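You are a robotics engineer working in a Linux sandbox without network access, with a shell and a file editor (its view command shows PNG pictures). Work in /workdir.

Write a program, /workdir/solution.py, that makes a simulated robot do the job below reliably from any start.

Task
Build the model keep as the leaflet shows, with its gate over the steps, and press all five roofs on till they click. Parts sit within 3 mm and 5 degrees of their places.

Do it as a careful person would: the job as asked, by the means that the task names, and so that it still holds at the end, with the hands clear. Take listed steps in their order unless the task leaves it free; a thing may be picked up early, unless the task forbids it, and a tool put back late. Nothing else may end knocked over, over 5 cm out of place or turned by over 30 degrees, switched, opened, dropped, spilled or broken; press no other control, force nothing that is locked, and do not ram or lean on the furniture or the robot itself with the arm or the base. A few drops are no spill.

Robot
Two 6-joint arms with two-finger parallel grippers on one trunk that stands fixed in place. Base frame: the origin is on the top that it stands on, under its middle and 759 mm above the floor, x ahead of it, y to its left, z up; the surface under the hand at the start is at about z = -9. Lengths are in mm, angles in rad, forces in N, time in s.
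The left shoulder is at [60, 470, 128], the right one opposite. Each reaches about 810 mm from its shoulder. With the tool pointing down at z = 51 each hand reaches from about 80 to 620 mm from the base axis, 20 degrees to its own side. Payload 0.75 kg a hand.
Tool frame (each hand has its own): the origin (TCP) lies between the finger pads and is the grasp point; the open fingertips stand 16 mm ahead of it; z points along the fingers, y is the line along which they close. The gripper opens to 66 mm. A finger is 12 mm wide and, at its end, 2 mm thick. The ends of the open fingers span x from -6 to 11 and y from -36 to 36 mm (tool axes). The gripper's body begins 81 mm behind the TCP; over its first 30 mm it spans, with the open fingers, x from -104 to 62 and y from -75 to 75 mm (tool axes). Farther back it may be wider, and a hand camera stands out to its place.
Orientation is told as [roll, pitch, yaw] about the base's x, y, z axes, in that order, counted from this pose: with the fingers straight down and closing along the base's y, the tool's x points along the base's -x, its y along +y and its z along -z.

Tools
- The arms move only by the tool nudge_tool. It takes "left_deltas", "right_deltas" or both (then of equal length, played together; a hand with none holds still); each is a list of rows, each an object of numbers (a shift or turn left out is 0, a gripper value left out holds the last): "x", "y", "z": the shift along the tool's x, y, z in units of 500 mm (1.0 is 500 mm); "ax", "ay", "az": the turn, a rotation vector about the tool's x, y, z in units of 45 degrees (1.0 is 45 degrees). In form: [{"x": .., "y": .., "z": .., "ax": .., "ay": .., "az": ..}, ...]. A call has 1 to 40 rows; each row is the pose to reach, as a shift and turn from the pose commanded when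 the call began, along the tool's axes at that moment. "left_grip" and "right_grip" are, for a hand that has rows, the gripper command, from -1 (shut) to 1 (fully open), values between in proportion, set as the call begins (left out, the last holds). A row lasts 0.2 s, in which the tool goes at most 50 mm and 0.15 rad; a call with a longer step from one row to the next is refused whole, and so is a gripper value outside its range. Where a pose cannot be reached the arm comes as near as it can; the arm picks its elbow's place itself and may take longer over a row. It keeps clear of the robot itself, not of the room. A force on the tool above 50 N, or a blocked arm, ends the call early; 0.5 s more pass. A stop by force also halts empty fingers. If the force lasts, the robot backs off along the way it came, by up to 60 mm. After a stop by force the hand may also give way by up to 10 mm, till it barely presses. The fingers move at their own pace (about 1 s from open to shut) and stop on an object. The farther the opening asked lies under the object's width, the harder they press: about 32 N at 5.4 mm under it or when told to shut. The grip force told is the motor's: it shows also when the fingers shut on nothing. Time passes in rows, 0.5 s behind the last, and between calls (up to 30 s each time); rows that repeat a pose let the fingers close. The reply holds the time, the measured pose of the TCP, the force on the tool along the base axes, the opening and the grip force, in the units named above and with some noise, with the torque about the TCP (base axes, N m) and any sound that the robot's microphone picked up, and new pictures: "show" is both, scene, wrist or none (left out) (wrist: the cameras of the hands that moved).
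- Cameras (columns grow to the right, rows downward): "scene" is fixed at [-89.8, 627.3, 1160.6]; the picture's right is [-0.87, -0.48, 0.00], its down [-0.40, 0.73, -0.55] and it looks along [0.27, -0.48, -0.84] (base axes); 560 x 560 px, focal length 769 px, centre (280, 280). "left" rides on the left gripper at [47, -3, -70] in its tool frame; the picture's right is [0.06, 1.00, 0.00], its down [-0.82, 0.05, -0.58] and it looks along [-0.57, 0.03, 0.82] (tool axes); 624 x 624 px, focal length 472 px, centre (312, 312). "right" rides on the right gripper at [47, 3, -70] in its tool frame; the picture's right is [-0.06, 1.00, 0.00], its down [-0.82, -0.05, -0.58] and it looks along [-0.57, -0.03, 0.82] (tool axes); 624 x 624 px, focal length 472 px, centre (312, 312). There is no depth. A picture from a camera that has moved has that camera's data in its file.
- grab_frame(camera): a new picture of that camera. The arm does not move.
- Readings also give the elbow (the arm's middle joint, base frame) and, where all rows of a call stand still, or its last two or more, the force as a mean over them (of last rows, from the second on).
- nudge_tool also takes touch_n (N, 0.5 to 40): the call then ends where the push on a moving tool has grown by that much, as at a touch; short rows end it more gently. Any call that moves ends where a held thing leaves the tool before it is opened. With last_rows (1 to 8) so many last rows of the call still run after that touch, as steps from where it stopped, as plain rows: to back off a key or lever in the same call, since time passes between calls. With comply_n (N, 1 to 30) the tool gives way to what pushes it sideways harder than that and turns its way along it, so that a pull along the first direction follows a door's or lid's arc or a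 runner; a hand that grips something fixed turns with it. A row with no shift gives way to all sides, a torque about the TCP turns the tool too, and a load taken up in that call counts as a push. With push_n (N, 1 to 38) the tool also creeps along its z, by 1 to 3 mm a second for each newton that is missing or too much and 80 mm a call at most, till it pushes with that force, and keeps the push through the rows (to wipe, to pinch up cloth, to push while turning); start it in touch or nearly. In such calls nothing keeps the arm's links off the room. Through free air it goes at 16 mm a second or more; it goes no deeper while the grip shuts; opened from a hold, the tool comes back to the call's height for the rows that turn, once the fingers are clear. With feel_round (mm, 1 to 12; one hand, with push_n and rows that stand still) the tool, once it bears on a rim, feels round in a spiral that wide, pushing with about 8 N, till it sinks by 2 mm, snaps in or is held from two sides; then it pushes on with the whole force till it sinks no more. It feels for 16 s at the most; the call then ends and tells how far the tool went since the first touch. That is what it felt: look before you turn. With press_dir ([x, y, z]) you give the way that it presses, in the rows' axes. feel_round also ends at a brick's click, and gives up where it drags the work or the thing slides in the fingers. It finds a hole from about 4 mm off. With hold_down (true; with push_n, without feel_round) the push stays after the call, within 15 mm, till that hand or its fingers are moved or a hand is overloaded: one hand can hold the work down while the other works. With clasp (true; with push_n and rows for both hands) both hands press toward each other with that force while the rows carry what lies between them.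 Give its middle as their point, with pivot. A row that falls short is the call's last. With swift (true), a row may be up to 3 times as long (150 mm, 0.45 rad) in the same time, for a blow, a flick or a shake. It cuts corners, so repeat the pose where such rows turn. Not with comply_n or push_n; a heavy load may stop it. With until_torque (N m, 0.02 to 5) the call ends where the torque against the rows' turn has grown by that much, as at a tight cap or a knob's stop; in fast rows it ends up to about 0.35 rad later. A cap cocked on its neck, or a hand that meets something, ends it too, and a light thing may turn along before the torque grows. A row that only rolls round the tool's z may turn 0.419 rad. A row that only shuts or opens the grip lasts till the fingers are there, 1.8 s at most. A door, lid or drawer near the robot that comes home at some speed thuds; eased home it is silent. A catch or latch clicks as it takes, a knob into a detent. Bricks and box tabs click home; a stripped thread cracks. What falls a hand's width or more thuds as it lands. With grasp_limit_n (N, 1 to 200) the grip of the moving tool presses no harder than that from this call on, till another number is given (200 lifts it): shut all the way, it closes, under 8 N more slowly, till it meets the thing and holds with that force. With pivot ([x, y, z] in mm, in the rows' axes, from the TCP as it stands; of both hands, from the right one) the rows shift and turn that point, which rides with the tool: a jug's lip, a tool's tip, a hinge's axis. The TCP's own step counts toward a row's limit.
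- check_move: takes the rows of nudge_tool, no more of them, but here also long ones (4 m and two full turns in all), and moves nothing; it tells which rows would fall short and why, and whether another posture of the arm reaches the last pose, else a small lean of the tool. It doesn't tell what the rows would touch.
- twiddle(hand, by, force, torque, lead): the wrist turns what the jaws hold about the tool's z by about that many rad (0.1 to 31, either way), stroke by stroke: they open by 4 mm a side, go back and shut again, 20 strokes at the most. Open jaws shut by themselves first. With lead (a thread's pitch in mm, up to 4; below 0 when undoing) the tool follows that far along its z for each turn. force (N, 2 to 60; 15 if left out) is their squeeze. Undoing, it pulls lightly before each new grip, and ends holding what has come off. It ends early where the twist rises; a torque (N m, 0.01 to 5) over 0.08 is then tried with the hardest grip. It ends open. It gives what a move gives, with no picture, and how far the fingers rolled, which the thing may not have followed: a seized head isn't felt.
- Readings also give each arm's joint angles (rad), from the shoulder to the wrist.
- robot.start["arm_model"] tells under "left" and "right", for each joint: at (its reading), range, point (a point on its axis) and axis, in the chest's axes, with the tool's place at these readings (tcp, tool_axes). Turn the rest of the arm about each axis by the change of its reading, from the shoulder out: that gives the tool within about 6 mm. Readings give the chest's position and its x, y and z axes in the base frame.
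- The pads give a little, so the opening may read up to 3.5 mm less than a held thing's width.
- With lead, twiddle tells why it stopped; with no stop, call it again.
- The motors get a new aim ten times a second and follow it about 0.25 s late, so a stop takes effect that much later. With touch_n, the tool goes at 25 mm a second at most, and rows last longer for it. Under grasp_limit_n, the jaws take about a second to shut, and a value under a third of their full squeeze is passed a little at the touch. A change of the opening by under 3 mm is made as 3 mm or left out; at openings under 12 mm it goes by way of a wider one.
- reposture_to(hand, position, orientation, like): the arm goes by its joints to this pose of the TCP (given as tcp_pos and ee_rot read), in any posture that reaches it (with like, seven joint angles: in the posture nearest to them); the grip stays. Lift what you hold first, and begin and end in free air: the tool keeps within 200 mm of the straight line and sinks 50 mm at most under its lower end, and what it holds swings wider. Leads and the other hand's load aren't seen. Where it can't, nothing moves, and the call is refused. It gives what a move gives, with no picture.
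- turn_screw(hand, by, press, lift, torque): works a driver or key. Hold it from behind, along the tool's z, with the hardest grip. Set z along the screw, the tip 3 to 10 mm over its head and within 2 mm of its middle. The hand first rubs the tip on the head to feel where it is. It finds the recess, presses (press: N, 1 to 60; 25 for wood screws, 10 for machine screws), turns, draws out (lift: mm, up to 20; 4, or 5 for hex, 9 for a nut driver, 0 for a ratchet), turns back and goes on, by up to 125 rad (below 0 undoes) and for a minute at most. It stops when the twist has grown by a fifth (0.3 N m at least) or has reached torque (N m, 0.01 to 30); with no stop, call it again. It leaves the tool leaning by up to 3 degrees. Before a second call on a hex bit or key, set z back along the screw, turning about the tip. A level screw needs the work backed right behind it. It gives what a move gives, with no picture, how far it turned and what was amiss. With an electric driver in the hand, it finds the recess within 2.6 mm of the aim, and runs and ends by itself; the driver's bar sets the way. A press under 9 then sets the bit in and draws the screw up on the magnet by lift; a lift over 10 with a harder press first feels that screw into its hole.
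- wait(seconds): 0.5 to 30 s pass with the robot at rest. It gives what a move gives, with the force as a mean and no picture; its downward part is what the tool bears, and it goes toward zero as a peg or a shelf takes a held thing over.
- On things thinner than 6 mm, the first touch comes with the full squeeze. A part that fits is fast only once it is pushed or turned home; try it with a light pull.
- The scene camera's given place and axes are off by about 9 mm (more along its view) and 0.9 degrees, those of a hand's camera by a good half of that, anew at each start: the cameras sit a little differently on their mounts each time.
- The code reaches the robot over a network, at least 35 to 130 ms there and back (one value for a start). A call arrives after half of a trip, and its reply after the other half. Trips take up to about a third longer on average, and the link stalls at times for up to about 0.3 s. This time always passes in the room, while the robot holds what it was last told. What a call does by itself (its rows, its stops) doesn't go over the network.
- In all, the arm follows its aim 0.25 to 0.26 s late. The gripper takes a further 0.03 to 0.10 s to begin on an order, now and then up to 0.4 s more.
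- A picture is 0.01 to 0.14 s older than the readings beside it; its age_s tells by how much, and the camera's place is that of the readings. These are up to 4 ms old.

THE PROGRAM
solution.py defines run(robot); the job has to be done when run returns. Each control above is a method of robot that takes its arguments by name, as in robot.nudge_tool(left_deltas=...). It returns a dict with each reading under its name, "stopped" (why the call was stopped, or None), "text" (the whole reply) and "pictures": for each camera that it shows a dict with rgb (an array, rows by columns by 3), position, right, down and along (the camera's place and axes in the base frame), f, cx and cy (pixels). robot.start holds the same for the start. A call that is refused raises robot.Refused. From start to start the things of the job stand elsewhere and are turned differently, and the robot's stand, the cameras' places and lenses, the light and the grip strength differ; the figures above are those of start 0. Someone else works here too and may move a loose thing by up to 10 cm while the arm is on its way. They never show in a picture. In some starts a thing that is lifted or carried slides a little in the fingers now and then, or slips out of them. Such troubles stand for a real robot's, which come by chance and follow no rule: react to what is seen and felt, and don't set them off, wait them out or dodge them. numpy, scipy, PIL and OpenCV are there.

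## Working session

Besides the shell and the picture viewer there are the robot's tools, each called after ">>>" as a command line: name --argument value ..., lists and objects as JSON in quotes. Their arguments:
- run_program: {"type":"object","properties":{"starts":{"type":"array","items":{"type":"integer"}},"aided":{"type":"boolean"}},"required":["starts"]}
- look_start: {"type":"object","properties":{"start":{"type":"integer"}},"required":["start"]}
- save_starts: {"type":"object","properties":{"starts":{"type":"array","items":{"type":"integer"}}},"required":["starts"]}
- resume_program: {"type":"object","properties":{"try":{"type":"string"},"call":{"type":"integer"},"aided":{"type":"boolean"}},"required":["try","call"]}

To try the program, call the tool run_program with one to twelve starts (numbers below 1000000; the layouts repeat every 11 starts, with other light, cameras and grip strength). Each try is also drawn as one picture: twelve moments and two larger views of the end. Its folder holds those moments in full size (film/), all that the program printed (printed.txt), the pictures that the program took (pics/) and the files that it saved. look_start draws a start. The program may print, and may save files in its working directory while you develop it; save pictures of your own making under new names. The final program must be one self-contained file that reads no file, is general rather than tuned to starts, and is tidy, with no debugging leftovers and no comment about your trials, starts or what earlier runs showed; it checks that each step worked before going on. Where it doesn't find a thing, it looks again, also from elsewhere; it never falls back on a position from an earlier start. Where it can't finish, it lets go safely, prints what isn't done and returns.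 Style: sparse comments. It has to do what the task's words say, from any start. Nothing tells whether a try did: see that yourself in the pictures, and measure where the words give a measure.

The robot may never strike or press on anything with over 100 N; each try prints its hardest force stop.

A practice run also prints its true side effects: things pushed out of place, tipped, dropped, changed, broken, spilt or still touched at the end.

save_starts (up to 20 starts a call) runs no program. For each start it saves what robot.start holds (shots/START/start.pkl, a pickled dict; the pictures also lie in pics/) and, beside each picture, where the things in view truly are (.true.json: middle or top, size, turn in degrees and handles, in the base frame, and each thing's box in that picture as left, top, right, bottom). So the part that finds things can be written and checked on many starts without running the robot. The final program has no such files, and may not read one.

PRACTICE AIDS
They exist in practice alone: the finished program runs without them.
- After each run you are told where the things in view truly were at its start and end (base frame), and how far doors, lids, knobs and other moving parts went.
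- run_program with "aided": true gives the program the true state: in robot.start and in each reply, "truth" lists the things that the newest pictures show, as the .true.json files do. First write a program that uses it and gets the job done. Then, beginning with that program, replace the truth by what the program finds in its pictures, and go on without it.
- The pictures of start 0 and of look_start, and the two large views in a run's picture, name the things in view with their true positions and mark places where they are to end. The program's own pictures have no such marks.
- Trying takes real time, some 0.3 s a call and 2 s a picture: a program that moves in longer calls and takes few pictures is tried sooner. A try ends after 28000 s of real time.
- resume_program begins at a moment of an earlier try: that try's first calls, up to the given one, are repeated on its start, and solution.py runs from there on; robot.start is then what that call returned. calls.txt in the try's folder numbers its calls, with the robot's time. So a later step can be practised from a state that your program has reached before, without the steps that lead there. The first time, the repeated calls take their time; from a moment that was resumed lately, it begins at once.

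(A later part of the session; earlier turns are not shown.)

>>> run_program --starts '[100,101,102,103,104,105,106,107,108,109,110,111]'

```text
start 100: the program ran to its end; ended at 998 s after 686 calls; force stops 0; side effects: none; picture: runs/023_start100/film.png
truly, at the start (base frame, mm): keep base middle [259.0, -54.0, 4.0], turned -88.0 degrees; corner tower middle [470.0, 262.0, 54.0], turned -93.0 degrees; corner tower middle [466.0, 194.0, 54.0], turned -93.0 degrees; corner tower middle [462.0, 126.0, 54.0], turned -93.0 degrees; gate wall middle [355.0, 300.0, 27.0], turned -93.0 degrees; battlement middle [304.0, 303.0, 9.0], turned -93.0 degrees; window wall middle [348.0, 169.0, 27.0], turned -93.0 degrees; battlement middle [296.0, 172.0, 9.0], turned -93.0 degrees; window wall middle [406.0, 297.0, 27.0], turned -93.0 degrees; battlement middle [254.0, 306.0, 9.0], turned -93.0 degrees; window wall middle [399.0, 166.0, 27.0], turned -93.0 degrees; battlement middle [247.0, 174.0, 9.0], turned -93.0 degrees; plank deck middle [388.0, -289.0, 8.0], turned -93.0 degrees; beacon tower middle [427.0, -428.0, 38.0], turned -93.0 degrees; small roof middle [229.0, -224.0, 17.0], turned -93.0 degrees; small roof middle [225.0, -294.0, 17.0], turned -93.0 degrees
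truly, at the end (base frame, mm): keep base middle [259.0, -55.0, 4.0], turned -88.0 degrees; corner tower middle [334.0, -116.0, 57.0], turned -89.0 degrees; corner tower middle [206.0, -120.0, 57.0], turned -88.0 degrees; corner tower middle [203.0, 8.0, 57.0], turned -178.0 degrees; corner tower middle [330.0, 12.0, 57.0], turned -88.0 degrees; gate wall middle [205.0, -56.0, 45.0], turned -89.0 degrees; battlement middle [267.0, 10.0, 92.0], turned 2.0 degrees; window wall middle [270.0, -118.0, 45.0], turned -178.0 degrees; battlement middle [332.0, -53.0, 92.0], turned -88.0 degrees; window wall middle [267.0, 10.0, 45.0], turned 2.0 degrees; battlement middle [205.0, -56.0, 92.0], turned -89.0 degrees; battlement middle [270.0, -118.0, 92.0], turned -178.0 degrees; plank deck middle [269.0, -54.0, 85.0], turned -88.0 degrees; beacon tower middle [269.0, -54.0, 123.0], turned 2.0 degrees; model flag middle [269.0, -70.0, 207.0], turned -88.0 degrees; small roof middle [330.0, 12.0, 125.0], turned -76.0 degrees
The keep is built.

start 101: the program ran to its end; ended at 1320 s after 787 calls; force stops 0; side effects: none; picture: runs/023_start101/film.png
truly, at the start (base frame, mm): keep base middle [303.0, -37.0, 2.0], turned -91.0 degrees; corner tower middle [477.0, 324.0, 53.0], turned -103.0 degrees; corner tower middle [461.0, 256.0, 53.0], turned -103.0 degrees; corner tower middle [445.0, 189.0, 53.0], turned -103.0 degrees; corner tower middle [429.0, 121.0, 53.0], turned -103.0 degrees; gate wall middle [353.0, 316.0, 26.0], turned -103.0 degrees; window wall middle [322.0, 185.0, 26.0], turned -103.0 degrees; battlement middle [271.0, 197.0, 7.0], turned -103.0 degrees; window wall middle [404.0, 303.0, 26.0], turned -103.0 degrees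; battlement middle [253.0, 340.0, 7.0], turned -103.0 degrees; window wall middle [373.0, 172.0, 26.0], turned -103.0 degrees; battlement middle [222.0, 209.0, 7.0], turned -103.0 degrees; plank deck middle [380.0, -262.0, 6.0], turned -84.0 degrees; beacon tower middle [442.0, -396.0, 36.0], turned -84.0 degrees; model flag middle [295.0, -427.0, 31.0], turned -84.0 degrees; small roof middle [209.0, -223.0, 15.0], turned -84.0 degrees
truly, at the end (base frame, mm): keep base middle [303.0, -38.0, 2.0], turned -91.0 degrees; corner tower middle [377.0, -104.0, 56.0], turned -91.0 degrees; corner tower middle [248.0, 29.0, 56.0], turned 179.0 degrees; corner tower middle [379.0, 26.0, 56.0], turned -91.0 degrees; corner tower middle [246.0, -102.0, 56.0], turned -91.0 degrees; gate wall middle [247.0, -36.0, 44.0], turned -91.0 degrees; battlement middle [313.0, 28.0, 92.0], turned -1.0 degrees; battlement middle [378.0, -39.0, 92.0], turned -91.0 degrees; window wall middle [314.0, 28.0, 44.0], turned -1.0 degrees; battlement middle [247.0, -37.0, 92.0], turned -91.0 degrees; battlement middle [311.0, -103.0, 92.0], turned 179.0 degrees; plank deck middle [312.0, -37.0, 85.0], turned -91.0 degrees; beacon tower middle [311.0, -37.0, 124.0], turned -2.0 degrees; model flag middle [311.0, -53.0, 209.0], turned -92.0 degrees; small roof middle [379.0, 26.0, 126.0], turned -133.0 degrees; small roof middle [248.0, 29.0, 126.0], turned -57.0 degrees
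The keep is built.

start 102: the program ran to its end; ended at 1062 s after 659 calls; force stops 0; side effects: none; picture: runs/023_start102/film.png
truly, at the start (base frame, mm): keep base middle [302.0, -9.0, 6.0], turned -60.0 degrees; corner tower middle [389.0, 394.0, 52.0], turned -81.0 degrees; corner tower middle [399.0, 333.0, 52.0], turned -81.0 degrees; corner tower middle [409.0, 272.0, 52.0], turned -81.0 degrees; corner tower middle [419.0, 211.0, 52.0], turned -81.0 degrees; gate wall middle [290.0, 345.0, 28.0], turned -81.0 degrees; battlement middle [244.0, 337.0, 11.0], turned -81.0 degrees; window wall middle [309.0, 226.0, 28.0], turned -81.0 degrees; battlement middle [263.0, 219.0, 11.0], turned -81.0 degrees; window wall middle [336.0, 352.0, 28.0], turned -81.0 degrees; battlement middle [200.0, 330.0, 11.0], turned -81.0 degrees; window wall middle [355.0, 234.0, 28.0], turned -81.0 degrees; battlement middle [219.0, 212.0, 11.0], turned -81.0 degrees; plank deck middle [395.0, -224.0, 10.0], turned -77.0 degrees; beacon tower middle [463.0, -336.0, 37.0], turned -77.0 degrees; model flag middle [337.0, -378.0, 32.0], turned -77.0 degrees
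truly, at the end (base frame, mm): keep base middle [302.0, -8.0, 6.0], turned -60.0 degrees; corner tower middle [230.0, 17.0, 55.0], turned -150.0 degrees; corner tower middle [331.0, 75.0, 55.0], turned -60.0 degrees; corner tower middle [288.0, -83.0, 55.0], turned -59.0 degrees; corner tower middle [388.0, -26.0, 55.0], turned -60.0 degrees; gate wall middle [259.0, -34.0, 43.0], turned -61.0 degrees; battlement middle [280.0, 45.0, 86.0], turned -150.0 degrees; battlement middle [338.0, -55.0, 86.0], turned -150.0 degrees; window wall middle [280.0, 46.0, 43.0], turned -150.0 degrees; battlement middle [360.0, 24.0, 86.0], turned -60.0 degrees; window wall middle [360.0, 24.0, 43.0], turned -60.0 degrees; battlement middle [259.0, -34.0, 86.0], turned -60.0 degrees; plank deck middle [310.0, -4.0, 80.0], turned -60.0 degrees; beacon tower middle [310.0, -4.0, 114.0], turned -60.0 degrees; model flag middle [317.0, -16.0, 190.0], turned -60.0 degrees; small roof middle [288.0, -83.0, 116.0], turned -107.0 degrees
The keep is built.

start 103: the program ran to its end; ended at 1085 s after 668 calls; force stops 0; side effects: none; picture: runs/023_start103/film.png
truly, at the start (base frame, mm): keep base middle [262.0, -30.0, 9.0], turned -80.0 degrees; corner tower middle [436.0, 362.0, 59.0], turned -88.0 degrees; corner tower middle [438.0, 295.0, 59.0], turned -88.0 degrees; corner tower middle [441.0, 228.0, 59.0], turned -88.0 degrees; corner tower middle [443.0, 160.0, 59.0], turned -88.0 degrees; gate wall middle [322.0, 322.0, 32.0], turned -88.0 degrees; battlement middle [271.0, 320.0, 14.0], turned -88.0 degrees; window wall middle [327.0, 191.0, 32.0], turned -88.0 degrees; battlement middle [276.0, 189.0, 14.0], turned -88.0 degrees; window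 wall middle [373.0, 324.0, 32.0], turned -88.0 degrees; battlement middle [222.0, 318.0, 14.0], turned -88.0 degrees; window wall middle [378.0, 193.0, 32.0], turned -88.0 degrees; battlement middle [227.0, 188.0, 14.0], turned -88.0 degrees; plank deck middle [409.0, -261.0, 13.0], turned -88.0 degrees; beacon tower middle [460.0, -395.0, 42.0], turned -88.0 degrees; model flag middle [316.0, -416.0, 37.0], turned -88.0 degrees
truly, at the end (base frame, mm): keep base middle [262.0, -30.0, 9.0], turned -80.0 degrees; corner tower middle [198.0, 23.0, 62.0], turned -80.0 degrees; corner tower middle [323.0, 45.0, 62.0], turned -80.0 degrees; corner tower middle [220.0, -101.0, 62.0], turned -81.0 degrees; corner tower middle [345.0, -80.0, 62.0], turned -81.0 degrees; gate wall middle [209.0, -39.0, 50.0], turned -80.0 degrees; battlement middle [209.0, -40.0, 97.0], turned -80.0 degrees; battlement middle [334.0, -18.0, 97.0], turned -80.0 degrees; window wall middle [261.0, 34.0, 50.0], turned 10.0 degrees; battlement middle [261.0, 33.0, 97.0], turned 10.0 degrees; window wall middle [334.0, -18.0, 50.0], turned -80.0 degrees; battlement middle [283.0, -91.0, 97.0], turned -170.0 degrees; plank deck middle [272.0, -28.0, 89.0], turned -80.0 degrees; beacon tower middle [272.0, -28.0, 127.0], turned 10.0 degrees; model flag middle [275.0, -43.0, 210.0], turned -79.0 degrees; small roof middle [345.0, -80.0, 129.0], turned -110.0 degrees
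The keep is built.

start 104: the program ran to its end; ended at 1049 s after 652 calls; force stops 0; side effects: none; picture: runs/023_start104/film.png
truly, at the start (base frame, mm): keep base middle [240.0, -32.0, 3.0], turned -100.0 degrees; corner tower middle [435.0, 337.0, 52.0], turned -92.0 degrees; corner tower middle [433.0, 271.0, 52.0], turned -92.0 degrees; corner tower middle [431.0, 204.0, 52.0], turned -92.0 degrees; corner tower middle [430.0, 138.0, 52.0], turned -92.0 degrees; gate wall middle [320.0, 305.0, 26.0], turned -92.0 degrees; battlement middle [270.0, 306.0, 8.0], turned -92.0 degrees; window wall middle [317.0, 176.0, 26.0], turned -92.0 degrees; battlement middle [266.0, 177.0, 8.0], turned -92.0 degrees; window wall middle [370.0, 303.0, 26.0], turned -92.0 degrees; battlement middle [221.0, 307.0, 8.0], turned -92.0 degrees; window wall middle [367.0, 175.0, 26.0], turned -92.0 degrees; battlement middle [218.0, 179.0, 8.0], turned -92.0 degrees; plank deck middle [368.0, -283.0, 7.0], turned -91.0 degrees; beacon tower middle [410.0, -418.0, 36.0], turned -91.0 degrees; model flag middle [267.0, -429.0, 31.0], turned -91.0 degrees
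truly, at the end (base frame, mm): keep base middle [240.0, -32.0, 3.0], turned -100.0 degrees; corner tower middle [300.0, -106.0, 55.0], turned -100.0 degrees; corner tower middle [198.0, 38.0, 55.0], turned 170.0 degrees; corner tower middle [321.0, 18.0, 55.0], turned -100.0 degrees; corner tower middle [177.0, -84.0, 55.0], turned -100.0 degrees; gate wall middle [187.0, -23.0, 43.0], turned -100.0 degrees; battlement middle [187.0, -23.0, 90.0], turned -100.0 degrees; battlement middle [239.0, -95.0, 90.0], turned -10.0 degrees; window wall middle [259.0, 28.0, 43.0], turned -9.0 degrees; battlement middle [260.0, 28.0, 90.0], turned -9.0 degrees; battlement middle [310.0, -44.0, 90.0], turned -100.0 degrees; plank deck middle [250.0, -33.0, 83.0], turned -100.0 degrees; beacon tower middle [250.0, -33.0, 120.0], turned -10.0 degrees; model flag middle [247.0, -48.0, 202.0], turned -100.0 degrees; small roof middle [321.0, 18.0, 122.0], turned -86.0 degrees; small roof middle [198.0, 38.0, 122.0], turned -71.0 degrees
The keep is built.

start 105: the program ran to its end; ended at 1060 s after 712 calls; force stops 0; side effects: none; picture: runs/023_start105/film.png
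truly, at the start (base frame, mm): keep base middle [317.0, -16.0, 1.0], turned -83.0 degrees; corner tower middle [406.0, 349.0, 50.0], turned -87.0 degrees; corner tower middle [410.0, 284.0, 50.0], turned -87.0 degrees; corner tower middle [414.0, 218.0, 50.0], turned -87.0 degrees; corner tower middle [417.0, 152.0, 50.0], turned -87.0 degrees; gate wall middle [296.0, 308.0, 24.0], turned -87.0 degrees; battlement middle [246.0, 306.0, 6.0], turned -87.0 degrees; window wall middle [303.0, 181.0, 24.0], turned -87.0 degrees; battlement middle [253.0, 178.0, 6.0], turned -87.0 degrees; window wall middle [346.0, 311.0, 24.0], turned -87.0 degrees; battlement middle [198.0, 303.0, 6.0], turned -87.0 degrees; window wall middle [353.0, 184.0, 24.0], turned -87.0 degrees; battlement middle [205.0, 176.0, 6.0], turned -87.0 degrees; plank deck middle [392.0, -227.0, 5.0], turned -87.0 degrees; beacon tower middle [445.0, -357.0, 34.0], turned -87.0 degrees; model flag middle [304.0, -379.0, 29.0], turned -87.0 degrees
truly, at the end (base frame, mm): keep base middle [317.0, -16.0, 1.0], turned -83.0 degrees; corner tower middle [395.0, -69.0, 53.0], turned -83.0 degrees; corner tower middle [379.0, 54.0, 53.0], turned -173.0 degrees; corner tower middle [273.0, -84.0, 53.0], turned -83.0 degrees; corner tower middle [257.0, 38.0, 53.0], turned -173.0 degrees; gate wall middle [265.0, -22.0, 41.0], turned -83.0 degrees; battlement middle [265.0, -22.0, 87.0], turned -83.0 degrees; battlement middle [387.0, -7.0, 87.0], turned -83.0 degrees; window wall middle [318.0, 46.0, 41.0], turned 7.0 degrees; battlement middle [319.0, 46.0, 87.0], turned 7.0 degrees; window wall middle [334.0, -76.0, 41.0], turned -173.0 degrees; battlement middle [334.0, -76.0, 87.0], turned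 -173.0 degrees; plank deck middle [326.0, -15.0, 80.0], turned -83.0 degrees; beacon tower middle [326.0, -15.0, 117.0], turned 7.0 degrees; model flag middle [328.0, -30.0, 198.0], turned -83.0 degrees; small roof middle [379.0, 54.0, 119.0], turned -123.0 degrees
The keep is built.

start 106: the program ran to its end; ended at 1002 s after 651 calls; force stops 0; side effects: none; picture: runs/023_start106/film.png
truly, at the start (base frame, mm): keep base middle [297.0, -16.0, 2.0], turned -85.0 degrees; corner tower middle [431.0, 360.0, 53.0], turned -97.0 degrees; corner tower middle [422.0, 292.0, 53.0], turned -97.0 degrees; corner tower middle [414.0, 223.0, 53.0], turned -97.0 degrees; corner tower middle [405.0, 155.0, 53.0], turned -97.0 degrees; gate wall middle [309.0, 339.0, 26.0], turned -97.0 degrees; battlement middle [257.0, 346.0, 7.0], turned -97.0 degrees; window wall middle [292.0, 206.0, 26.0], turned -97.0 degrees; battlement middle [240.0, 213.0, 7.0], turned -97.0 degrees; window wall middle [361.0, 332.0, 26.0], turned -97.0 degrees; battlement middle [208.0, 352.0, 7.0], turned -97.0 degrees; window wall middle [344.0, 200.0, 26.0], turned -97.0 degrees; battlement middle [190.0, 219.0, 7.0], turned -97.0 degrees; plank deck middle [395.0, -233.0, 6.0], turned -73.0 degrees; model flag middle [342.0, -410.0, 31.0], turned -73.0 degrees; small roof middle [221.0, -226.0, 16.0], turned -73.0 degrees
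truly, at the end (base frame, mm): keep base middle [297.0, -16.0, 2.0], turned -85.0 degrees; corner tower middle [376.0, -75.0, 57.0], turned -86.0 degrees; corner tower middle [236.0, 44.0, 57.0], turned -175.0 degrees; corner tower middle [366.0, 55.0, 57.0], turned -85.0 degrees; corner tower middle [247.0, -85.0, 57.0], turned -85.0 degrees; gate wall middle [241.0, -20.0, 44.0], turned -85.0 degrees; battlement middle [302.0, 50.0, 92.0], turned 5.0 degrees; battlement middle [371.0, -11.0, 92.0], turned -86.0 degrees; window wall middle [301.0, 50.0, 44.0], turned 5.0 degrees; battlement middle [242.0, -21.0, 92.0], turned -85.0 degrees; battlement middle [312.0, -80.0, 92.0], turned -175.0 degrees; plank deck middle [307.0, -15.0, 85.0], turned -85.0 degrees; beacon tower middle [307.0, -14.0, 123.0], turned 4.0 degrees; model flag middle [309.0, -30.0, 208.0], turned -85.0 degrees; small roof middle [366.0, 55.0, 126.0], turned -128.0 degrees; small roof middle [236.0, 44.0, 126.0], turned -38.0 degrees
The keep is built.

start 107: the program ran to its end; ended at 1063 s after 681 calls; force stops 0; side effects: none; picture: runs/023_start107/film.png
truly, at the start (base frame, mm): keep base middle [308.0, -17.0, 2.0], turned -74.0 degrees; corner tower middle [422.0, 345.0, 48.0], turned -88.0 degrees; corner tower middle [424.0, 283.0, 48.0], turned -88.0 degrees; corner tower middle [425.0, 220.0, 48.0], turned -88.0 degrees; corner tower middle [427.0, 157.0, 48.0], turned -88.0 degrees; gate wall middle [315.0, 309.0, 24.0], turned -88.0 degrees; battlement middle [268.0, 307.0, 7.0], turned -88.0 degrees; window wall middle [319.0, 187.0, 24.0], turned -88.0 degrees; battlement middle [272.0, 186.0, 7.0], turned -88.0 degrees; window wall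 middle [363.0, 310.0, 24.0], turned -88.0 degrees; battlement middle [222.0, 306.0, 7.0], turned -88.0 degrees; window wall middle [366.0, 189.0, 24.0], turned -88.0 degrees; battlement middle [226.0, 185.0, 7.0], turned -88.0 degrees; plank deck middle [353.0, -241.0, 6.0], turned -84.0 degrees; beacon tower middle [409.0, -362.0, 33.0], turned -84.0 degrees; model flag middle [277.0, -390.0, 28.0], turned -84.0 degrees
truly, at the end (base frame, mm): keep base middle [309.0, -19.0, 2.0], turned -74.0 degrees; corner tower middle [244.0, 24.0, 51.0], turned -164.0 degrees; corner tower middle [357.0, 56.0, 51.0], turned -74.0 degrees; corner tower middle [277.0, -89.0, 51.0], turned -74.0 degrees; corner tower middle [389.0, -57.0, 51.0], turned -74.0 degrees; gate wall middle [260.0, -33.0, 40.0], turned -74.0 degrees; battlement middle [260.0, -33.0, 84.0], turned -74.0 degrees; window wall middle [333.0, -73.0, 40.0], turned -164.0 degrees; battlement middle [373.0, -1.0, 84.0], turned -74.0 degrees; window wall middle [300.0, 40.0, 40.0], turned 16.0 degrees; battlement middle [300.0, 40.0, 84.0], turned 16.0 degrees; window wall middle [373.0, -1.0, 40.0], turned -74.0 degrees; battlement middle [333.0, -73.0, 84.0], turned -164.0 degrees; plank deck middle [316.0, -17.0, 77.0], turned -74.0 degrees; beacon tower middle [317.0, -17.0, 112.0], turned 16.0 degrees; model flag middle [320.0, -31.0, 189.0], turned -74.0 degrees
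The keep is built.

start 108: the program ran to its end; ended at 1105 s after 667 calls; force stops 0; side effects: none; picture: runs/023_start108/film.png
truly, at the start (base frame, mm): keep base middle [326.0, -7.0, 2.0], turned -81.0 degrees; corner tower middle [396.0, 374.0, 48.0], turned -86.0 degrees; corner tower middle [401.0, 313.0, 48.0], turned -86.0 degrees; corner tower middle [406.0, 252.0, 48.0], turned -86.0 degrees; corner tower middle [410.0, 190.0, 48.0], turned -86.0 degrees; gate wall middle [293.0, 334.0, 24.0], turned -86.0 degrees; battlement middle [247.0, 330.0, 7.0], turned -86.0 degrees; window wall middle [303.0, 215.0, 24.0], turned -86.0 degrees; battlement middle [256.0, 211.0, 7.0], turned -86.0 degrees; window wall middle [340.0, 337.0, 24.0], turned -86.0 degrees; battlement middle [202.0, 327.0, 7.0], turned -86.0 degrees; window wall middle [349.0, 218.0, 24.0], turned -86.0 degrees; battlement middle [211.0, 208.0, 7.0], turned -86.0 degrees; plank deck middle [420.0, -251.0, 6.0], turned -85.0 degrees; beacon tower middle [471.0, -371.0, 33.0], turned -85.0 degrees; model flag middle [340.0, -396.0, 28.0], turned -85.0 degrees
truly, at the end (base frame, mm): keep base middle [328.0, -12.0, 2.0], turned -81.0 degrees; corner tower middle [270.0, 38.0, 51.0], turned -171.0 degrees; corner tower middle [384.0, 56.0, 51.0], turned -82.0 degrees; corner tower middle [288.0, -77.0, 51.0], turned -81.0 degrees; corner tower middle [402.0, -59.0, 51.0], turned -81.0 degrees; gate wall middle [279.0, -20.0, 40.0], turned -81.0 degrees; battlement middle [393.0, -2.0, 83.0], turned -81.0 degrees; window wall middle [345.0, -68.0, 40.0], turned -171.0 degrees; battlement middle [279.0, -20.0, 83.0], turned -81.0 degrees; window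 wall middle [326.0, 47.0, 40.0], turned 9.0 degrees; battlement middle [327.0, 47.0, 83.0], turned 9.0 degrees; battlement middle [345.0, -68.0, 83.0], turned -171.0 degrees; plank deck middle [336.0, -11.0, 76.0], turned -81.0 degrees; beacon tower middle [336.0, -11.0, 111.0], turned 10.0 degrees; model flag middle [338.0, -25.0, 186.0], turned -81.0 degrees; small roof middle [384.0, 56.0, 113.0], turned -167.0 degrees
The keep is built.

start 109: the program ran to its end; ended at 1082 s after 710 calls; force stops 0; side effects: none; picture: runs/023_start109/film.png
truly, at the start (base frame, mm): keep base middle [277.0, -27.0, 3.0], turned -88.0 degrees; corner tower middle [440.0, 341.0, 53.0], turned -91.0 degrees; corner tower middle [438.0, 274.0, 53.0], turned -91.0 degrees; corner tower middle [437.0, 207.0, 53.0], turned -91.0 degrees; corner tower middle [436.0, 139.0, 53.0], turned -91.0 degrees; gate wall middle [324.0, 308.0, 27.0], turned -91.0 degrees; battlement middle [273.0, 308.0, 9.0], turned -91.0 degrees; window wall middle [321.0, 177.0, 27.0], turned -91.0 degrees; battlement middle [270.0, 178.0, 9.0], turned -91.0 degrees; window wall middle [375.0, 307.0, 27.0], turned -91.0 degrees; battlement middle [224.0, 309.0, 9.0], turned -91.0 degrees; window wall middle [372.0, 176.0, 27.0], turned -91.0 degrees; battlement middle [222.0, 179.0, 9.0], turned -91.0 degrees; plank deck middle [378.0, -280.0, 8.0], turned -91.0 degrees; beacon tower middle [421.0, -416.0, 37.0], turned -91.0 degrees; model flag middle [276.0, -428.0, 32.0], turned -91.0 degrees
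truly, at the end (base frame, mm): keep base middle [277.0, -27.0, 3.0], turned -88.0 degrees; corner tower middle [352.0, -87.0, 56.0], turned -88.0 degrees; corner tower middle [221.0, 34.0, 56.0], turned -178.0 degrees; corner tower middle [347.0, 40.0, 56.0], turned -88.0 degrees; corner tower middle [226.0, -92.0, 56.0], turned -87.0 degrees; gate wall middle [224.0, -30.0, 44.0], turned -88.0 degrees; battlement middle [284.0, 36.0, 91.0], turned 3.0 degrees; window wall middle [289.0, -90.0, 44.0], turned -178.0 degrees; battlement middle [350.0, -25.0, 91.0], turned -88.0 degrees; window wall middle [284.0, 37.0, 44.0], turned 3.0 degrees; battlement middle [223.0, -30.0, 91.0], turned -87.0 degrees; battlement middle [289.0, -90.0, 91.0], turned -178.0 degrees; plank deck middle [286.0, -27.0, 84.0], turned -88.0 degrees; beacon tower middle [287.0, -26.0, 122.0], turned 2.0 degrees; model flag middle [287.0, -42.0, 204.0], turned -88.0 degrees; small roof middle [347.0, 40.0, 124.0], turned -120.0 degrees
The keep is built.

start 110: the program ran to its end; ended at 1204 s after 708 calls; force stops 0; side effects: none; picture: runs/023_start110/film.png
truly, at the start (base frame, mm): keep base middle [278.0, -55.0, 1.0], turned -98.0 degrees; corner tower middle [467.0, 325.0, 47.0], turned -93.0 degrees; corner tower middle [464.0, 262.0, 47.0], turned -93.0 degrees; corner tower middle [461.0, 200.0, 47.0], turned -93.0 degrees; corner tower middle [458.0, 138.0, 47.0], turned -93.0 degrees; gate wall middle [359.0, 297.0, 23.0], turned -93.0 degrees; battlement middle [311.0, 299.0, 6.0], turned -93.0 degrees; window wall middle [353.0, 176.0, 23.0], turned -93.0 degrees; battlement middle [305.0, 178.0, 6.0], turned -93.0 degrees; window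 wall middle [406.0, 295.0, 23.0], turned -93.0 degrees; battlement middle [266.0, 301.0, 6.0], turned -93.0 degrees; window wall middle [400.0, 174.0, 23.0], turned -93.0 degrees; battlement middle [260.0, 181.0, 6.0], turned -93.0 degrees; plank deck middle [369.0, -282.0, 5.0], turned -95.0 degrees; beacon tower middle [399.0, -411.0, 32.0], turned -95.0 degrees; model flag middle [264.0, -412.0, 27.0], turned -95.0 degrees
truly, at the end (base frame, mm): keep base middle [279.0, -57.0, 1.0], turned -99.0 degrees; corner tower middle [337.0, -125.0, 50.0], turned -98.0 degrees; corner tower middle [238.0, 8.0, 50.0], turned 171.0 degrees; corner tower middle [355.0, -9.0, 50.0], turned -100.0 degrees; corner tower middle [221.0, -108.0, 50.0], turned -98.0 degrees; gate wall middle [229.0, -50.0, 39.0], turned -98.0 degrees; battlement middle [230.0, -49.0, 82.0], turned -99.0 degrees; window wall middle [279.0, -117.0, 39.0], turned 172.0 degrees; battlement middle [346.0, -67.0, 82.0], turned -98.0 degrees; window wall middle [297.0, -1.0, 39.0], turned -8.0 degrees; battlement middle [296.0, 0.0, 82.0], turned -8.0 degrees; battlement middle [279.0, -117.0, 82.0], turned 172.0 degrees; plank deck middle [287.0, -58.0, 76.0], turned -99.0 degrees; beacon tower middle [287.0, -58.0, 111.0], turned -9.0 degrees; model flag middle [285.0, -72.0, 187.0], turned -99.0 degrees; small roof middle [355.0, -9.0, 113.0], turned -117.0 degrees
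The keep is built.

start 111: the program ran to its end; ended at 1019 s after 627 calls; force stops 0; side effects: none; picture: runs/023_start111/film.png
truly, at the start (base frame, mm): keep base middle [259.0, -54.0, 4.0], turned -88.0 degrees; corner tower middle [473.0, 330.0, 54.0], turned -93.0 degrees; corner tower middle [470.0, 262.0, 54.0], turned -93.0 degrees; corner tower middle [466.0, 194.0, 54.0], turned -93.0 degrees; corner tower middle [462.0, 126.0, 54.0], turned -93.0 degrees; gate wall middle [355.0, 300.0, 27.0], turned -93.0 degrees; battlement middle [304.0, 303.0, 9.0], turned -93.0 degrees; window wall middle [348.0, 169.0, 27.0], turned -93.0 degrees; battlement middle [296.0, 172.0, 9.0], turned -93.0 degrees; window wall middle [406.0, 297.0, 27.0], turned -93.0 degrees; battlement middle [254.0, 306.0, 9.0], turned -93.0 degrees; window wall middle [399.0, 166.0, 27.0], turned -93.0 degrees; battlement middle [247.0, 174.0, 9.0], turned -93.0 degrees; plank deck middle [388.0, -289.0, 8.0], turned -93.0 degrees; beacon tower middle [427.0, -428.0, 38.0], turned -93.0 degrees; model flag middle [280.0, -435.0, 32.0], turned -93.0 degrees
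truly, at the end (base frame, mm): keep base middle [260.0, -55.0, 4.0], turned -88.0 degrees; corner tower middle [335.0, -117.0, 57.0], turned -88.0 degrees; corner tower middle [207.0, -121.0, 57.0], turned -88.0 degrees; corner tower middle [203.0, 7.0, 57.0], turned -178.0 degrees; corner tower middle [331.0, 11.0, 57.0], turned -88.0 degrees; gate wall middle [205.0, -57.0, 45.0], turned -88.0 degrees; battlement middle [267.0, 9.0, 92.0], turned 2.0 degrees; battlement middle [333.0, -53.0, 92.0], turned -88.0 degrees; window wall middle [267.0, 9.0, 45.0], turned 2.0 degrees; battlement middle [206.0, -57.0, 92.0], turned -88.0 degrees; battlement middle [272.0, -119.0, 92.0], turned -178.0 degrees; plank deck middle [270.0, -55.0, 85.0], turned -88.0 degrees; beacon tower middle [270.0, -55.0, 123.0], turned 2.0 degrees; model flag middle [270.0, -71.0, 207.0], turned -88.0 degrees; small roof middle [207.0, -121.0, 125.0], turned -76.0 degrees; small roof middle [203.0, 7.0, 125.0], turned -61.0 degrees
The keep is built.
```

```bash
cd /workdir; md5sum solution.py /tmp/final_a.py; wc -l solution.py; ls runs | tail -30; for k in 100 101 102 103 104 105 106 107 108 109 110 111; do d=runs/023_start$k; echo "== $k calls $(wc -l < $d/calls.txt) waits $(grep -c wait $d/calls.txt) pics $(ls $d/pics/*.png | wc -l)"; cat $d/printed.txt; done; ls runs/023_start101; head -20 runs/023_start101/calls.txt
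```

```text
c0faf489bf561662d6eee62a55e441cd  solution.py
c0faf489bf561662d6eee62a55e441cd  /tmp/final_a.py
2235 solution.py
020_start8
021_start12
021_start14
021_start16
021_start20
021_start24
021_start4
022_start33
022_start34
022_start35
022_start36
022_start37
022_start38
022_start39
022_start40
022_start41
022_start42
022_start43
023_start100
023_start101
023_start102
023_start103
023_start104
023_start105
023_start106
023_start107
023_start108
023_start109
023_start110
023_start111
== 100 calls 686 waits 2 pics 144
The keep is built.
== 101 calls 787 waits 8 pics 162
The keep is built.
== 102 calls 659 waits 2 pics 149
The keep is built.
== 103 calls 668 waits 6 pics 151
The keep is built.
== 104 calls 652 waits 2 pics 144
The keep is built.
== 105 calls 712 waits 8 pics 150
The keep is built.
== 106 calls 651 waits 2 pics 149
The keep is built.
== 107 calls 681 waits 6 pics 151
The keep is built.
== 108 calls 667 waits 2 pics 152
The keep is built.
== 109 calls 710 waits 4 pics 156
The keep is built.
== 110 calls 708 waits 4 pics 151
The keep is built.
== 111 calls 627 waits 2 pics 144
The keep is built.
calls.txt
film
film.png
pics
printed.txt
solution.py
1 1.9 s reposture_to
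2 3.4 s reposture_to
3 6.6 s nudge_tool
4 6.7 s grab_frame
5 10.1 s nudge_tool
6 10.2 s grab_frame
7 12.8 s nudge_tool
8 12.9 s grab_frame
9 16.1 s nudge_tool
10 16.2 s grab_frame
11 20.0 s nudge_tool
12 20.1 s grab_frame
13 24.3 s nudge_tool
14 24.4 s grab_frame
15 27.8 s nudge_tool
16 27.9 s grab_frame
17 31.1 s nudge_tool
18 31.2 s grab_frame
19 36.0 s nudge_tool
20 36.1 s grab_frame
```

```bash
cd /workdir; ls src; grep -n "wait" solution.py; grep -n "open(\|import " solution.py; grep -n "#" solution.py | head -80
```

```text
a_head.py
b_shape.py
c_kit.py
d_vision.py
e_arm.py
f_cal.py
g_room.py
h_plan.py
i_job.py
2152:            hand.call(hand.robot.wait, seconds=0.5)
7:import heapq
8:import itertools
9:from dataclasses import dataclass, field, replace
10:from functools import cached_property
12:import cv2
13:import numpy as np
14:from scipy.optimize import least_squares
15:from scipy.spatial import ConvexHull
16:from scipy.spatial.transform import Rotation
27:# ---------------------------------------------------------------- poses
95:# ---------------------------------------------------------------- solid models
98:# Ranges of log(red / green), against the courtyard's grey.
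108:        self.marks = np.zeros((0, 10))  # point, tangent, brighter side (or zeros), kind
109:        self.spots = np.zeros((0, 5))  # point, range of tint
301:# ---------------------------------------------------------------- the kit
304:BASE_HEIGHT, TRAY_DEPTH = 20.7, 16.7  # the table and the trays' floors, below the base's top
636:# ---------------------------------------------------------------- vision
639:EDGE_NOISE = 1.4  # px; neighbouring samples of one edge err together
712:                              for axis in np.eye(3)], 1)  # px along the normal per mm
1026:# ---------------------------------------------------------------- arms
1051:        self.errors = np.zeros(8)  # six joint offsets, and the give of shoulder and elbow
1052:        self.stand = np.eye(4)  # how the whole arm is off its given place
1053:        self.trim = np.zeros((2, 6))  # by how much each joint has lately fallen short, going forward and back
1121:        self.q = q + J.T @ np.linalg.solve(J @ J.T + np.eye(3) * 560 ** 2, gap)  # undoes some of the rounding
1246:# ---------------------------------------------------------------- calibration
1248:# Where each hand looks at the base from: heading, lean, roll (degrees) and distance.
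1362:# ---------------------------------------------------------------- the workplace
1364:SLOP = spread(0.12, 0.1, 0.6, 0.6)  # of a calibrated hand's pose
1389:        self.base = Body('base', base_shape(), shift(300, 0, 15), scale=1.04)  # sought from here on
1392:        self.clutter = np.zeros((0, 3))  # points on holders and whatever else has no model
1393:        self.leads = []  # spots where something may have changed
1394:        self.vantages = []  # headings from which the watching hand has looked at the present step
1529:            if fit.likeness(part) > 0.45:  # it may be off by a course of masonry
1651:# ---------------------------------------------------------------- planning
1721:    margin: float = 13.0  # how much wider than the part the fingers open
1722:    skew: float = 0.0  # how far the hand rolls aside to get at the part, which squares up as the fingers shut
1723:    after: object = None  # the transfer from whose hand the part is taken over
1754:    if room < 0.1 or max(wrist[0], wrist[1] * hand.sign) < 110:  # or the forearm would graze the trunk
1765:        self.tried = []  # the transfers of the present step so far
1910:# ---------------------------------------------------------------- building
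1912:STIFFNESS = np.array([150, 230, 230, 110, 110, 50]) * 1e3  # of the joints, N mm per rad
2016:        hand.pinch.local = shift(*PAD) @ twist(miss * [0, 1, 0, 1, 0, 1])  # the pads square and centre it
```

```bash
cd /workdir; sed -n 1908,2235p solution.py
```

```text
# ---------------------------------------------------------------- building

STIFFNESS = np.array([150, 230, 230, 110, 110, 50]) * 1e3  # of the joints, N mm per rad


class Builder(Planner):
    """Handles the parts: one hand works while the other watches."""

    def __init__(self, robot):
        super().__init__(robot)
        self.places = leaflet_steps(self.base)

    def watch(self, transfer, place, before=False):
        """Has the other hand look at the place, across the working hand's view and from a new spot."""
        hand, start, end = transfer.hand.other, transfer.start @ transfer.tool, transfer.end @ transfer.tool
        point = np.r_[(transfer.end[:2, 3] + self.base.at[:2]) / 2, transfer.end[2, 3] + place.entry + 15]
        poses = [start, shift(z=70) @ start] if before else [transfer.hand.pose]
        poses += [end, shift(z=place.entry + 45) @ end]
        bodies = self.obstacles() + [body for pose in poses for body in transfer.hand.solids(pose)]

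        def cost(option):
            distance, yaw, lean = option
            along = np.cos(-hand.sign * yaw * DEG - np.arctan2(end[1, 0], end[0, 0])) ** 2
            used = sum(abs(yaw - other) < 25 for other in self.vantages)
            return distance / 100 + abs(yaw - 80) / 120 + abs(lean - 25) / 60 + 1.2 * along + 2 * used

        for distance, yaw, lean in sorted(itertools.product((235, 265, 300, 340), range(20, 126, 15), (25, 35, 15, 5)), key=cost):
            pose = gaze(point, -hand.sign * yaw * DEG, lean * DEG, distance, 0.1)
            if hand.room(pose) > 0.1 and self.is_clear(hand, pose, bodies, 35):
                self.travel(hand, pose, FULL_OPENING, make_way=before)
                return self.vantages.append(yaw)
        self.withdraw(hand)

    def measure_held(self, hand, views):
        part, start, best = hand.held, hand.pinch.pose, (0.55, None)
        yaw = 1 if part.kind.turns else 0.2
        for sunk in (None, 0, 8, 16, 24, 32, 40):
            hand.pinch.put(shift(z=-(sunk or 0)) @ start, hand.wrist)
            doubt = spread((1, 2.5), yaw, (1.5, 0.7), 1.5) if sunk is None else spread((2, 8), 2 * yaw, (4, 1), 4)
            fit = Fit(views, [part], {hand.pinch: doubt}, self.things, 24 if sunk is None else 60)
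            if fit.likeness(part) > best[0]:
                best = fit.likeness(part) + 0.02, fit
            if best[0] > 0.8:
                break
        hand.pinch.put(start, hand.wrist)
        if not best[1]:
            raise Trouble(f'the {part.name} is not to be seen in the hand')
        best[1].redo()

    def aim_at(self, hand, place):
        """The hand's pose at which what it holds would sit in the place."""
        views = self.look_at_keep()
        self.measure_held(hand, views)
        free = {hand.pinch: spread(0.7, 0.7, 0.7, 0.7), **{view.wrist: SLOP for view in views}}
        if place.host is not self.base:
            free[place.host] = spread(0.2, 0.5, 0.4, 0.2)
        Fit(views, [hand.held, self.base] + self.built, free, self.things, tries=2)
        return hand.as_read(place.nearest(hand.held.pose) @ inv(hand.held.pose) @ hand.wrist.pose)

    def lookout(self, transfer):
        for lift in (0, 15, 30, 50, 75, 100, 130, 160):
            pose = shift(z=lift) @ transfer.stations()[0]
            if self.is_clear(transfer.hand, pose, self.obstacles(transfer.part), 24 if lift < 50 else 10):
                return pose
        raise Trouble(f'there is no room over the {transfer.part.name}')

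    def find_again(self, transfer):
        """Brings the hand over the part and measures where it is now."""
        hand, part = transfer.hand, transfer.part
        for _ in range(3):
            transfer.start = part.pose
            self.travel(hand, self.lookout(transfer), FULL_OPENING)
            views, free = [hand.look()], {part: part.doubt()}
            if transfer.after:
                views.append(hand.other.look())
                free = {hand.other.pinch: spread((2, 6), 2, 4, 4), hand.other.wrist: 3 * SLOP}
            if Fit(views, [part], free, self.things).likeness(part) < 0.6:
                if not transfer.after:
                    self.lose(part)
                    raise Trouble(f'the {part.name} is not where it was')
                self.measure_held(hand.other, views)
            elif np.linalg.norm(((part.pose - transfer.start) @ transfer.tool)[:3, 3]) < 5:
                break
        transfer.start = part.pose

    def take(self, transfer):
        hand, part, tool = transfer.hand, transfer.part, transfer.tool
        self.find_again(transfer)
        away, near, grasp = transfer.stations()
        hand.grip(transfer.opening)
        if self.passes(transfer, hand.way(hand.pose, near, 8)):
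            hand.move(near, stride=12)
        else:
            self.travel(hand, near)
        hand.step(grasp + (near - grasp) / 5)
        if not hand.settle(grasp):
            hand.grip(transfer.width + transfer.margin / 3)
            hand.settle(grasp)
        miss = untwist(shift(*-PAD) @ inv(hand.pose) @ grasp @ shift(*PAD))
        if np.linalg.norm(miss[3:]) < 4:
            hand.grip(0)
        if not -4.5 < hand.opening - transfer.width < (2 if part.upright else 4) + 16 * abs(transfer.skew):
            hand.grip(transfer.opening)
            hand.move(near, away, stride=10)
            self.leads += [part.at] * (not transfer.after)
            raise Trouble(f'the fingers missed the {part.name}')
        hand.pinch.local = shift(*PAD) @ twist(miss * [0, 1, 0, 1, 0, 1])  # the pads square and centre it
        hand.load, hand.snapped = transfer, False
        part.parent, part.local = hand.pinch, shift(*-PAD) @ inv(tool)
        if transfer.after:
            hand.other.load = None
            hand.other.grip(transfer.after.parting)
            hand.other.move(hand.other.pose @ shift(z=-58), stride=10)
        else:
            hand.move(shift(z=32) @ grasp, stride=6)

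    def lower(self, hand, goal, entry):
        """Lets the held part down into its place; returns how far above it the part has come to rest."""
        for height in entry + np.array([14, 9, 5.5, 4, 3.5, 3, 2.5]):
            if hand.step(shift(z=height) @ goal) < 1.2 and height < entry + 5:
                break
        while height > -3:
            before = (hand.pose - goal)[2, 3]
            height = max(min(height, before) - (10 if before > entry - 10 else 16), -4)
            hand.move(shift(z=height) @ goal, stride=3 if before > entry - 10 else 5)
            if (hand.pose - goal)[2, 3] > max(height + 4.5, 1.5):
                for wiggle in ((1.5, 0), (-1.5, 0), (0, 1.5), (0, -1.5)):
                    hand.move(shift(*self.base.pose[:2, :2] @ wiggle, height) @ goal)
                    if (hand.pose - goal)[2, 3] < max(height + 4, 1.5):
                        break
                else:
                    break
        return (hand.pose - goal)[2, 3]

    def seat(self, transfer, place):
        hand = transfer.hand
        self.travel(hand, shift(z=place.entry + 22) @ transfer.end @ transfer.tool)
        if not self.vantages:
            self.watch(transfer, place)
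        goal = self.aim_at(hand, place)
        if self.lower(hand, goal, place.entry) > (place.entry - 2 if place.clicks else 1.5):
            hand.move(shift(z=place.entry + 22) @ goal, stride=6)
            raise Trouble(f'the {transfer.part.name} does not go in')
        if place.clicks:
            self.press(hand, goal, 2)

    @staticmethod
    def press(hand, goal, give):
        """Pushes down harder and harder, till a click is heard or the hand has sunk by that much."""
        q = hand.joints(goal)
        for force in range(6, 61, 6):
            if hand.snapped or (goal - hand.pose)[2, 3] > give or hand.force[2] > 40:
                break
            hand.send([q - hand.sag(q) - force * hand.jacobian(q)[5] / STIFFNESS] * 2)
        hand.move(shift(z=-1) @ hand.pose)

    def press_slopes(self, transfer):
        """Presses a roof home with the tips of the half open fingers, where they cannot slide past it."""
        hand, roof = transfer.hand, transfer.part
        goal = hand.as_read(shift(*roof.at - transfer.end[:3, 3] + UP * 18.5 * self.scale) @ transfer.end @ transfer.tool)
        hand.move(shift(z=20) @ goal, stride=8, opening=0.6 * transfer.width)
        hand.settle(shift(z=5) @ goal)
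        hand.move(shift(z=-3) @ goal, stride=3)
        self.press(hand, shift(z=(hand.pose - goal)[2, 3]) @ goal, 7)
        hand.move(shift(z=35) @ goal, stride=8, opening=transfer.width)

    def click_home(self, transfer, place):
        for _ in range(3):
            try:
                if not transfer.hand.snapped:
                    self.press_slopes(transfer)
            except Trouble:
                self.compose()
            finally:
                place.clicked = transfer.hand.snapped

    def release(self, hand):
        transfer, part, hand.load = hand.load, hand.held, None
        part.put(part.pose)
        hand.grip(transfer.parting)
        hand.move(shift(z=part.corners[:, 2].max() - carry(hand.pose, PAD)[2] + 22) @ hand.pose, stride=10)

    def inspect(self, transfer, place):
        """Checks that the part that was let go sits in its place, and notes just how."""
        part = transfer.part
        for attempt in range(3):
            if attempt:
                self.watch(transfer, place)
            part.put(place.pose, place.host)
            views = self.look_at_keep()
            fit = Fit(views, [part], {part: spread(1.5, 2 if part.kind.turns else 0, 1.2, 2)}, self.things)
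            off = untwist(inv(place.pose) @ part.pose)
            seen = fit.likeness(part) > 0.58
            if seen and not place.entry:
                return
            if seen and np.linalg.norm(off[3:]) < 2.5 and np.linalg.norm(off[:3]) < 4 * DEG:
                return part.put(place.pose @ twist(off * [0, 0, 0.7, 0.5, 0.5, 0]), place.host)
            if place.clicks and transfer.hand.snapped:
                return part.put(place.pose, place.host)
        if not seen:
            self.lose(part)
        raise Trouble(f'the {part.name} does not sit right')

    def deliver(self, transfer, place):
        hand, part = transfer.hand, transfer.part
        for attempts_left in (3, 2, 1, 0):
            try:
                self.seat(transfer, place)
                break
            except Trouble:
                self.compose()
                if not (hand.held and attempts_left):
                    raise
                self.watch(transfer, place)
        self.release(hand)
        self.inspect(transfer, place)
        if place.entry:
            self.loose.remove(part)
            self.built.append(part)
            place.part = part
        if place.clicks:
            self.click_home(transfer, place)

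    def carry_out(self, transfer, place):
        first, self.vantages = transfer.after, []
        self.tried.append(first or transfer)
        if first:
            self.withdraw(transfer.hand)
            self.take(first)
            self.travel(first.hand, first.end @ first.tool)
            self.take(transfer)
            self.withdraw(first.hand)
            for hand in self.hands:
                hand.reset(hand.pose)
        else:
            self.watch(transfer, place, before=True)
            self.take(transfer)
        self.deliver(transfer, place)

    def compose(self):
        """Takes note of a part that has slipped out, and regains control of an arm that was stopped."""
        for hand in self.hands:
            hand.call(hand.robot.wait, seconds=0.5)
            if hand.held and hand.opening < max(hand.load.width - 9, 1.2):
                self.lose(hand.held)
                self.leads.append(hand.load.start[:3, 3])
                hand.load = None
            if hand.astray:
                if not hand.held:
                    hand.grip(hand.opening + 10)
                hand.move(within_reach(hand, shift(z=40) @ hand.pose), stride=10)
                hand.reset(hand.pose)

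    def set_down(self, hand):
        """Puts what the hand holds back where it was found, or else on a bench."""
        part, origin = hand.held, hand.load.after or hand.load
        tool, spot = inv(part.pose) @ hand.wrist.pose, shift(*(origin.start @ origin.tool)[:2, 3], self.table)
        back = [spot @ twin @ part.kind.rests[0] for twin in ROOF.twins] if hand.load.after else [origin.start]
        for ends in [back] + [bench.poses() for bench in self.benches(part.kind)]:
            goal = min((end @ tool for end in ends), key=lambda pose: strain(hand, pose, 40))
            if self.clear_way(hand, shift(z=40) @ goal):
                self.travel(hand, shift(z=40) @ goal)
                self.lower(hand, goal, 10)
                self.release(hand)
                return self.lose(part)
        raise Trouble(f'there is nowhere to put the {part.name}')

    def stand_back(self):
        self.compose()
        for hand in self.hands:
            if hand.held:
                self.set_down(hand)
        self.rest()

    def fill(self, place):
        troubles, upset, self.tried = [], False, []
        for _ in range(10):
            try:
                if upset:
                    self.stand_back()
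                    self.seek()
                    upset = False
                if not place.part:
                    self.carry_out(*self.plan(place))
                if place.part:
                    return
            except Trouble as trouble:
                troubles, upset = troubles + [str(trouble)], True
                if troubles.count(str(trouble)) > (3 if self.tried else 1):
                    raise
        raise Trouble(f'the {place.name} cannot be fitted')

    def review(self):
        """Looks the keep over from all round, and strikes off what has come out of its place."""
        self.rest()
        views = self.circle(self.base.at, 330)
        flag = self.built[-1]
        free = {self.base: spread(0, 0.7, 1.5), flag: flag.doubt(), **{view.wrist: SLOP for view in views}}
        fit = Fit(views, [self.base] + self.built, free)
        for place in self.places:
            if fit.count(place.part) > 400 and fit.match(place.part) < 0.38:
                place.part = None

    def build(self):
        for hand in self.hands:
            hand.reset(rest_pose(hand))
        if not any(calibrate(self.hands, self.base) for _ in range(3)):
            raise Trouble('the base is not to be found')
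        self.places = leaflet_steps(self.base)
        self.survey()
        for place in self.places:
            self.fill(place)
        self.review()


def run(robot):
    builder = Builder(robot)
    for stage in (builder.build, builder.stand_back):
        try:
            stage()
        except Trouble as trouble:
            print(f'Stopped: {trouble}.')
    undone = [place.name for place in builder.places if not place.part]
    undone += [f'{place.name} (on, but no click was heard)' for place in builder.places
               if place.part and place.clicks and not place.clicked]
    print('Not done: ' + ', '.join(undone) if undone else 'The keep is built.')
```

```bash
cd /workdir; mkdir -p pics; cat > /tmp/mont.py <<'E'
import cv2,glob,numpy as np
for name,idx in (('a',-2),('b',-5)):
    ims=[]
    for k in range(100,112):
        fs=sorted(glob.glob(f'runs/023_start{k}/pics/*.png'))
        im=cv2.resize(cv2.imread(fs[idx]),(480,480))
        cv2.putText(im,str(k),(6,24),0,0.8,(0,255,255),2)
        ims.append(im)
    cv2.imwrite(f'pics/{name}.png',np.vstack([np.hstack(ims[i:i+4]) for i in (0,4,8)]))
E
python3 /tmp/mont.py; ls runs/023_start101/film; for k in 101 103 105 107 109 110 111; do echo == $k; grep -n wait runs/023_start$k/calls.txt; done
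```

```text
00_0s.png
01_43s.png
02_74s.png
03_150s.png
04_245s.png
05_305s.png
06_419s.png
07_530s.png
08_754s.png
09_1035s.png
10_1148s.png
11_1320s.png
== 101
303:303 524.9 s wait
304:304 526.0 s wait
305:305 530.3 s wait
306:306 531.4 s wait
664:664 1119.6 s wait
665:665 1120.7 s wait
784:784 1311.4 s wait
785:785 1312.5 s wait
== 103
149:149 300.1 s wait
153:153 304.5 s wait
154:154 305.6 s wait
155:155 306.6 s wait
665:665 1076.4 s wait
666:666 1077.4 s wait
== 105
242:242 416.6 s wait
243:243 417.6 s wait
263:263 442.4 s wait
264:264 443.5 s wait
343:343 544.5 s wait
344:344 545.5 s wait
709:709 1051.5 s wait
710:710 1052.6 s wait
== 107
192:192 356.3 s wait
193:193 357.3 s wait
197:197 361.4 s wait
198:198 362.5 s wait
678:678 1053.9 s wait
679:679 1054.9 s wait
== 109
472:472 753.0 s wait
473:473 754.1 s wait
707:707 1072.7 s wait
708:708 1073.8 s wait
== 110
371:371 701.8 s wait
372:372 702.9 s wait
705:705 1194.3 s wait
706:706 1195.4 s wait
== 111
624:624 1010.4 s wait
625:625 1011.5 s wait
```

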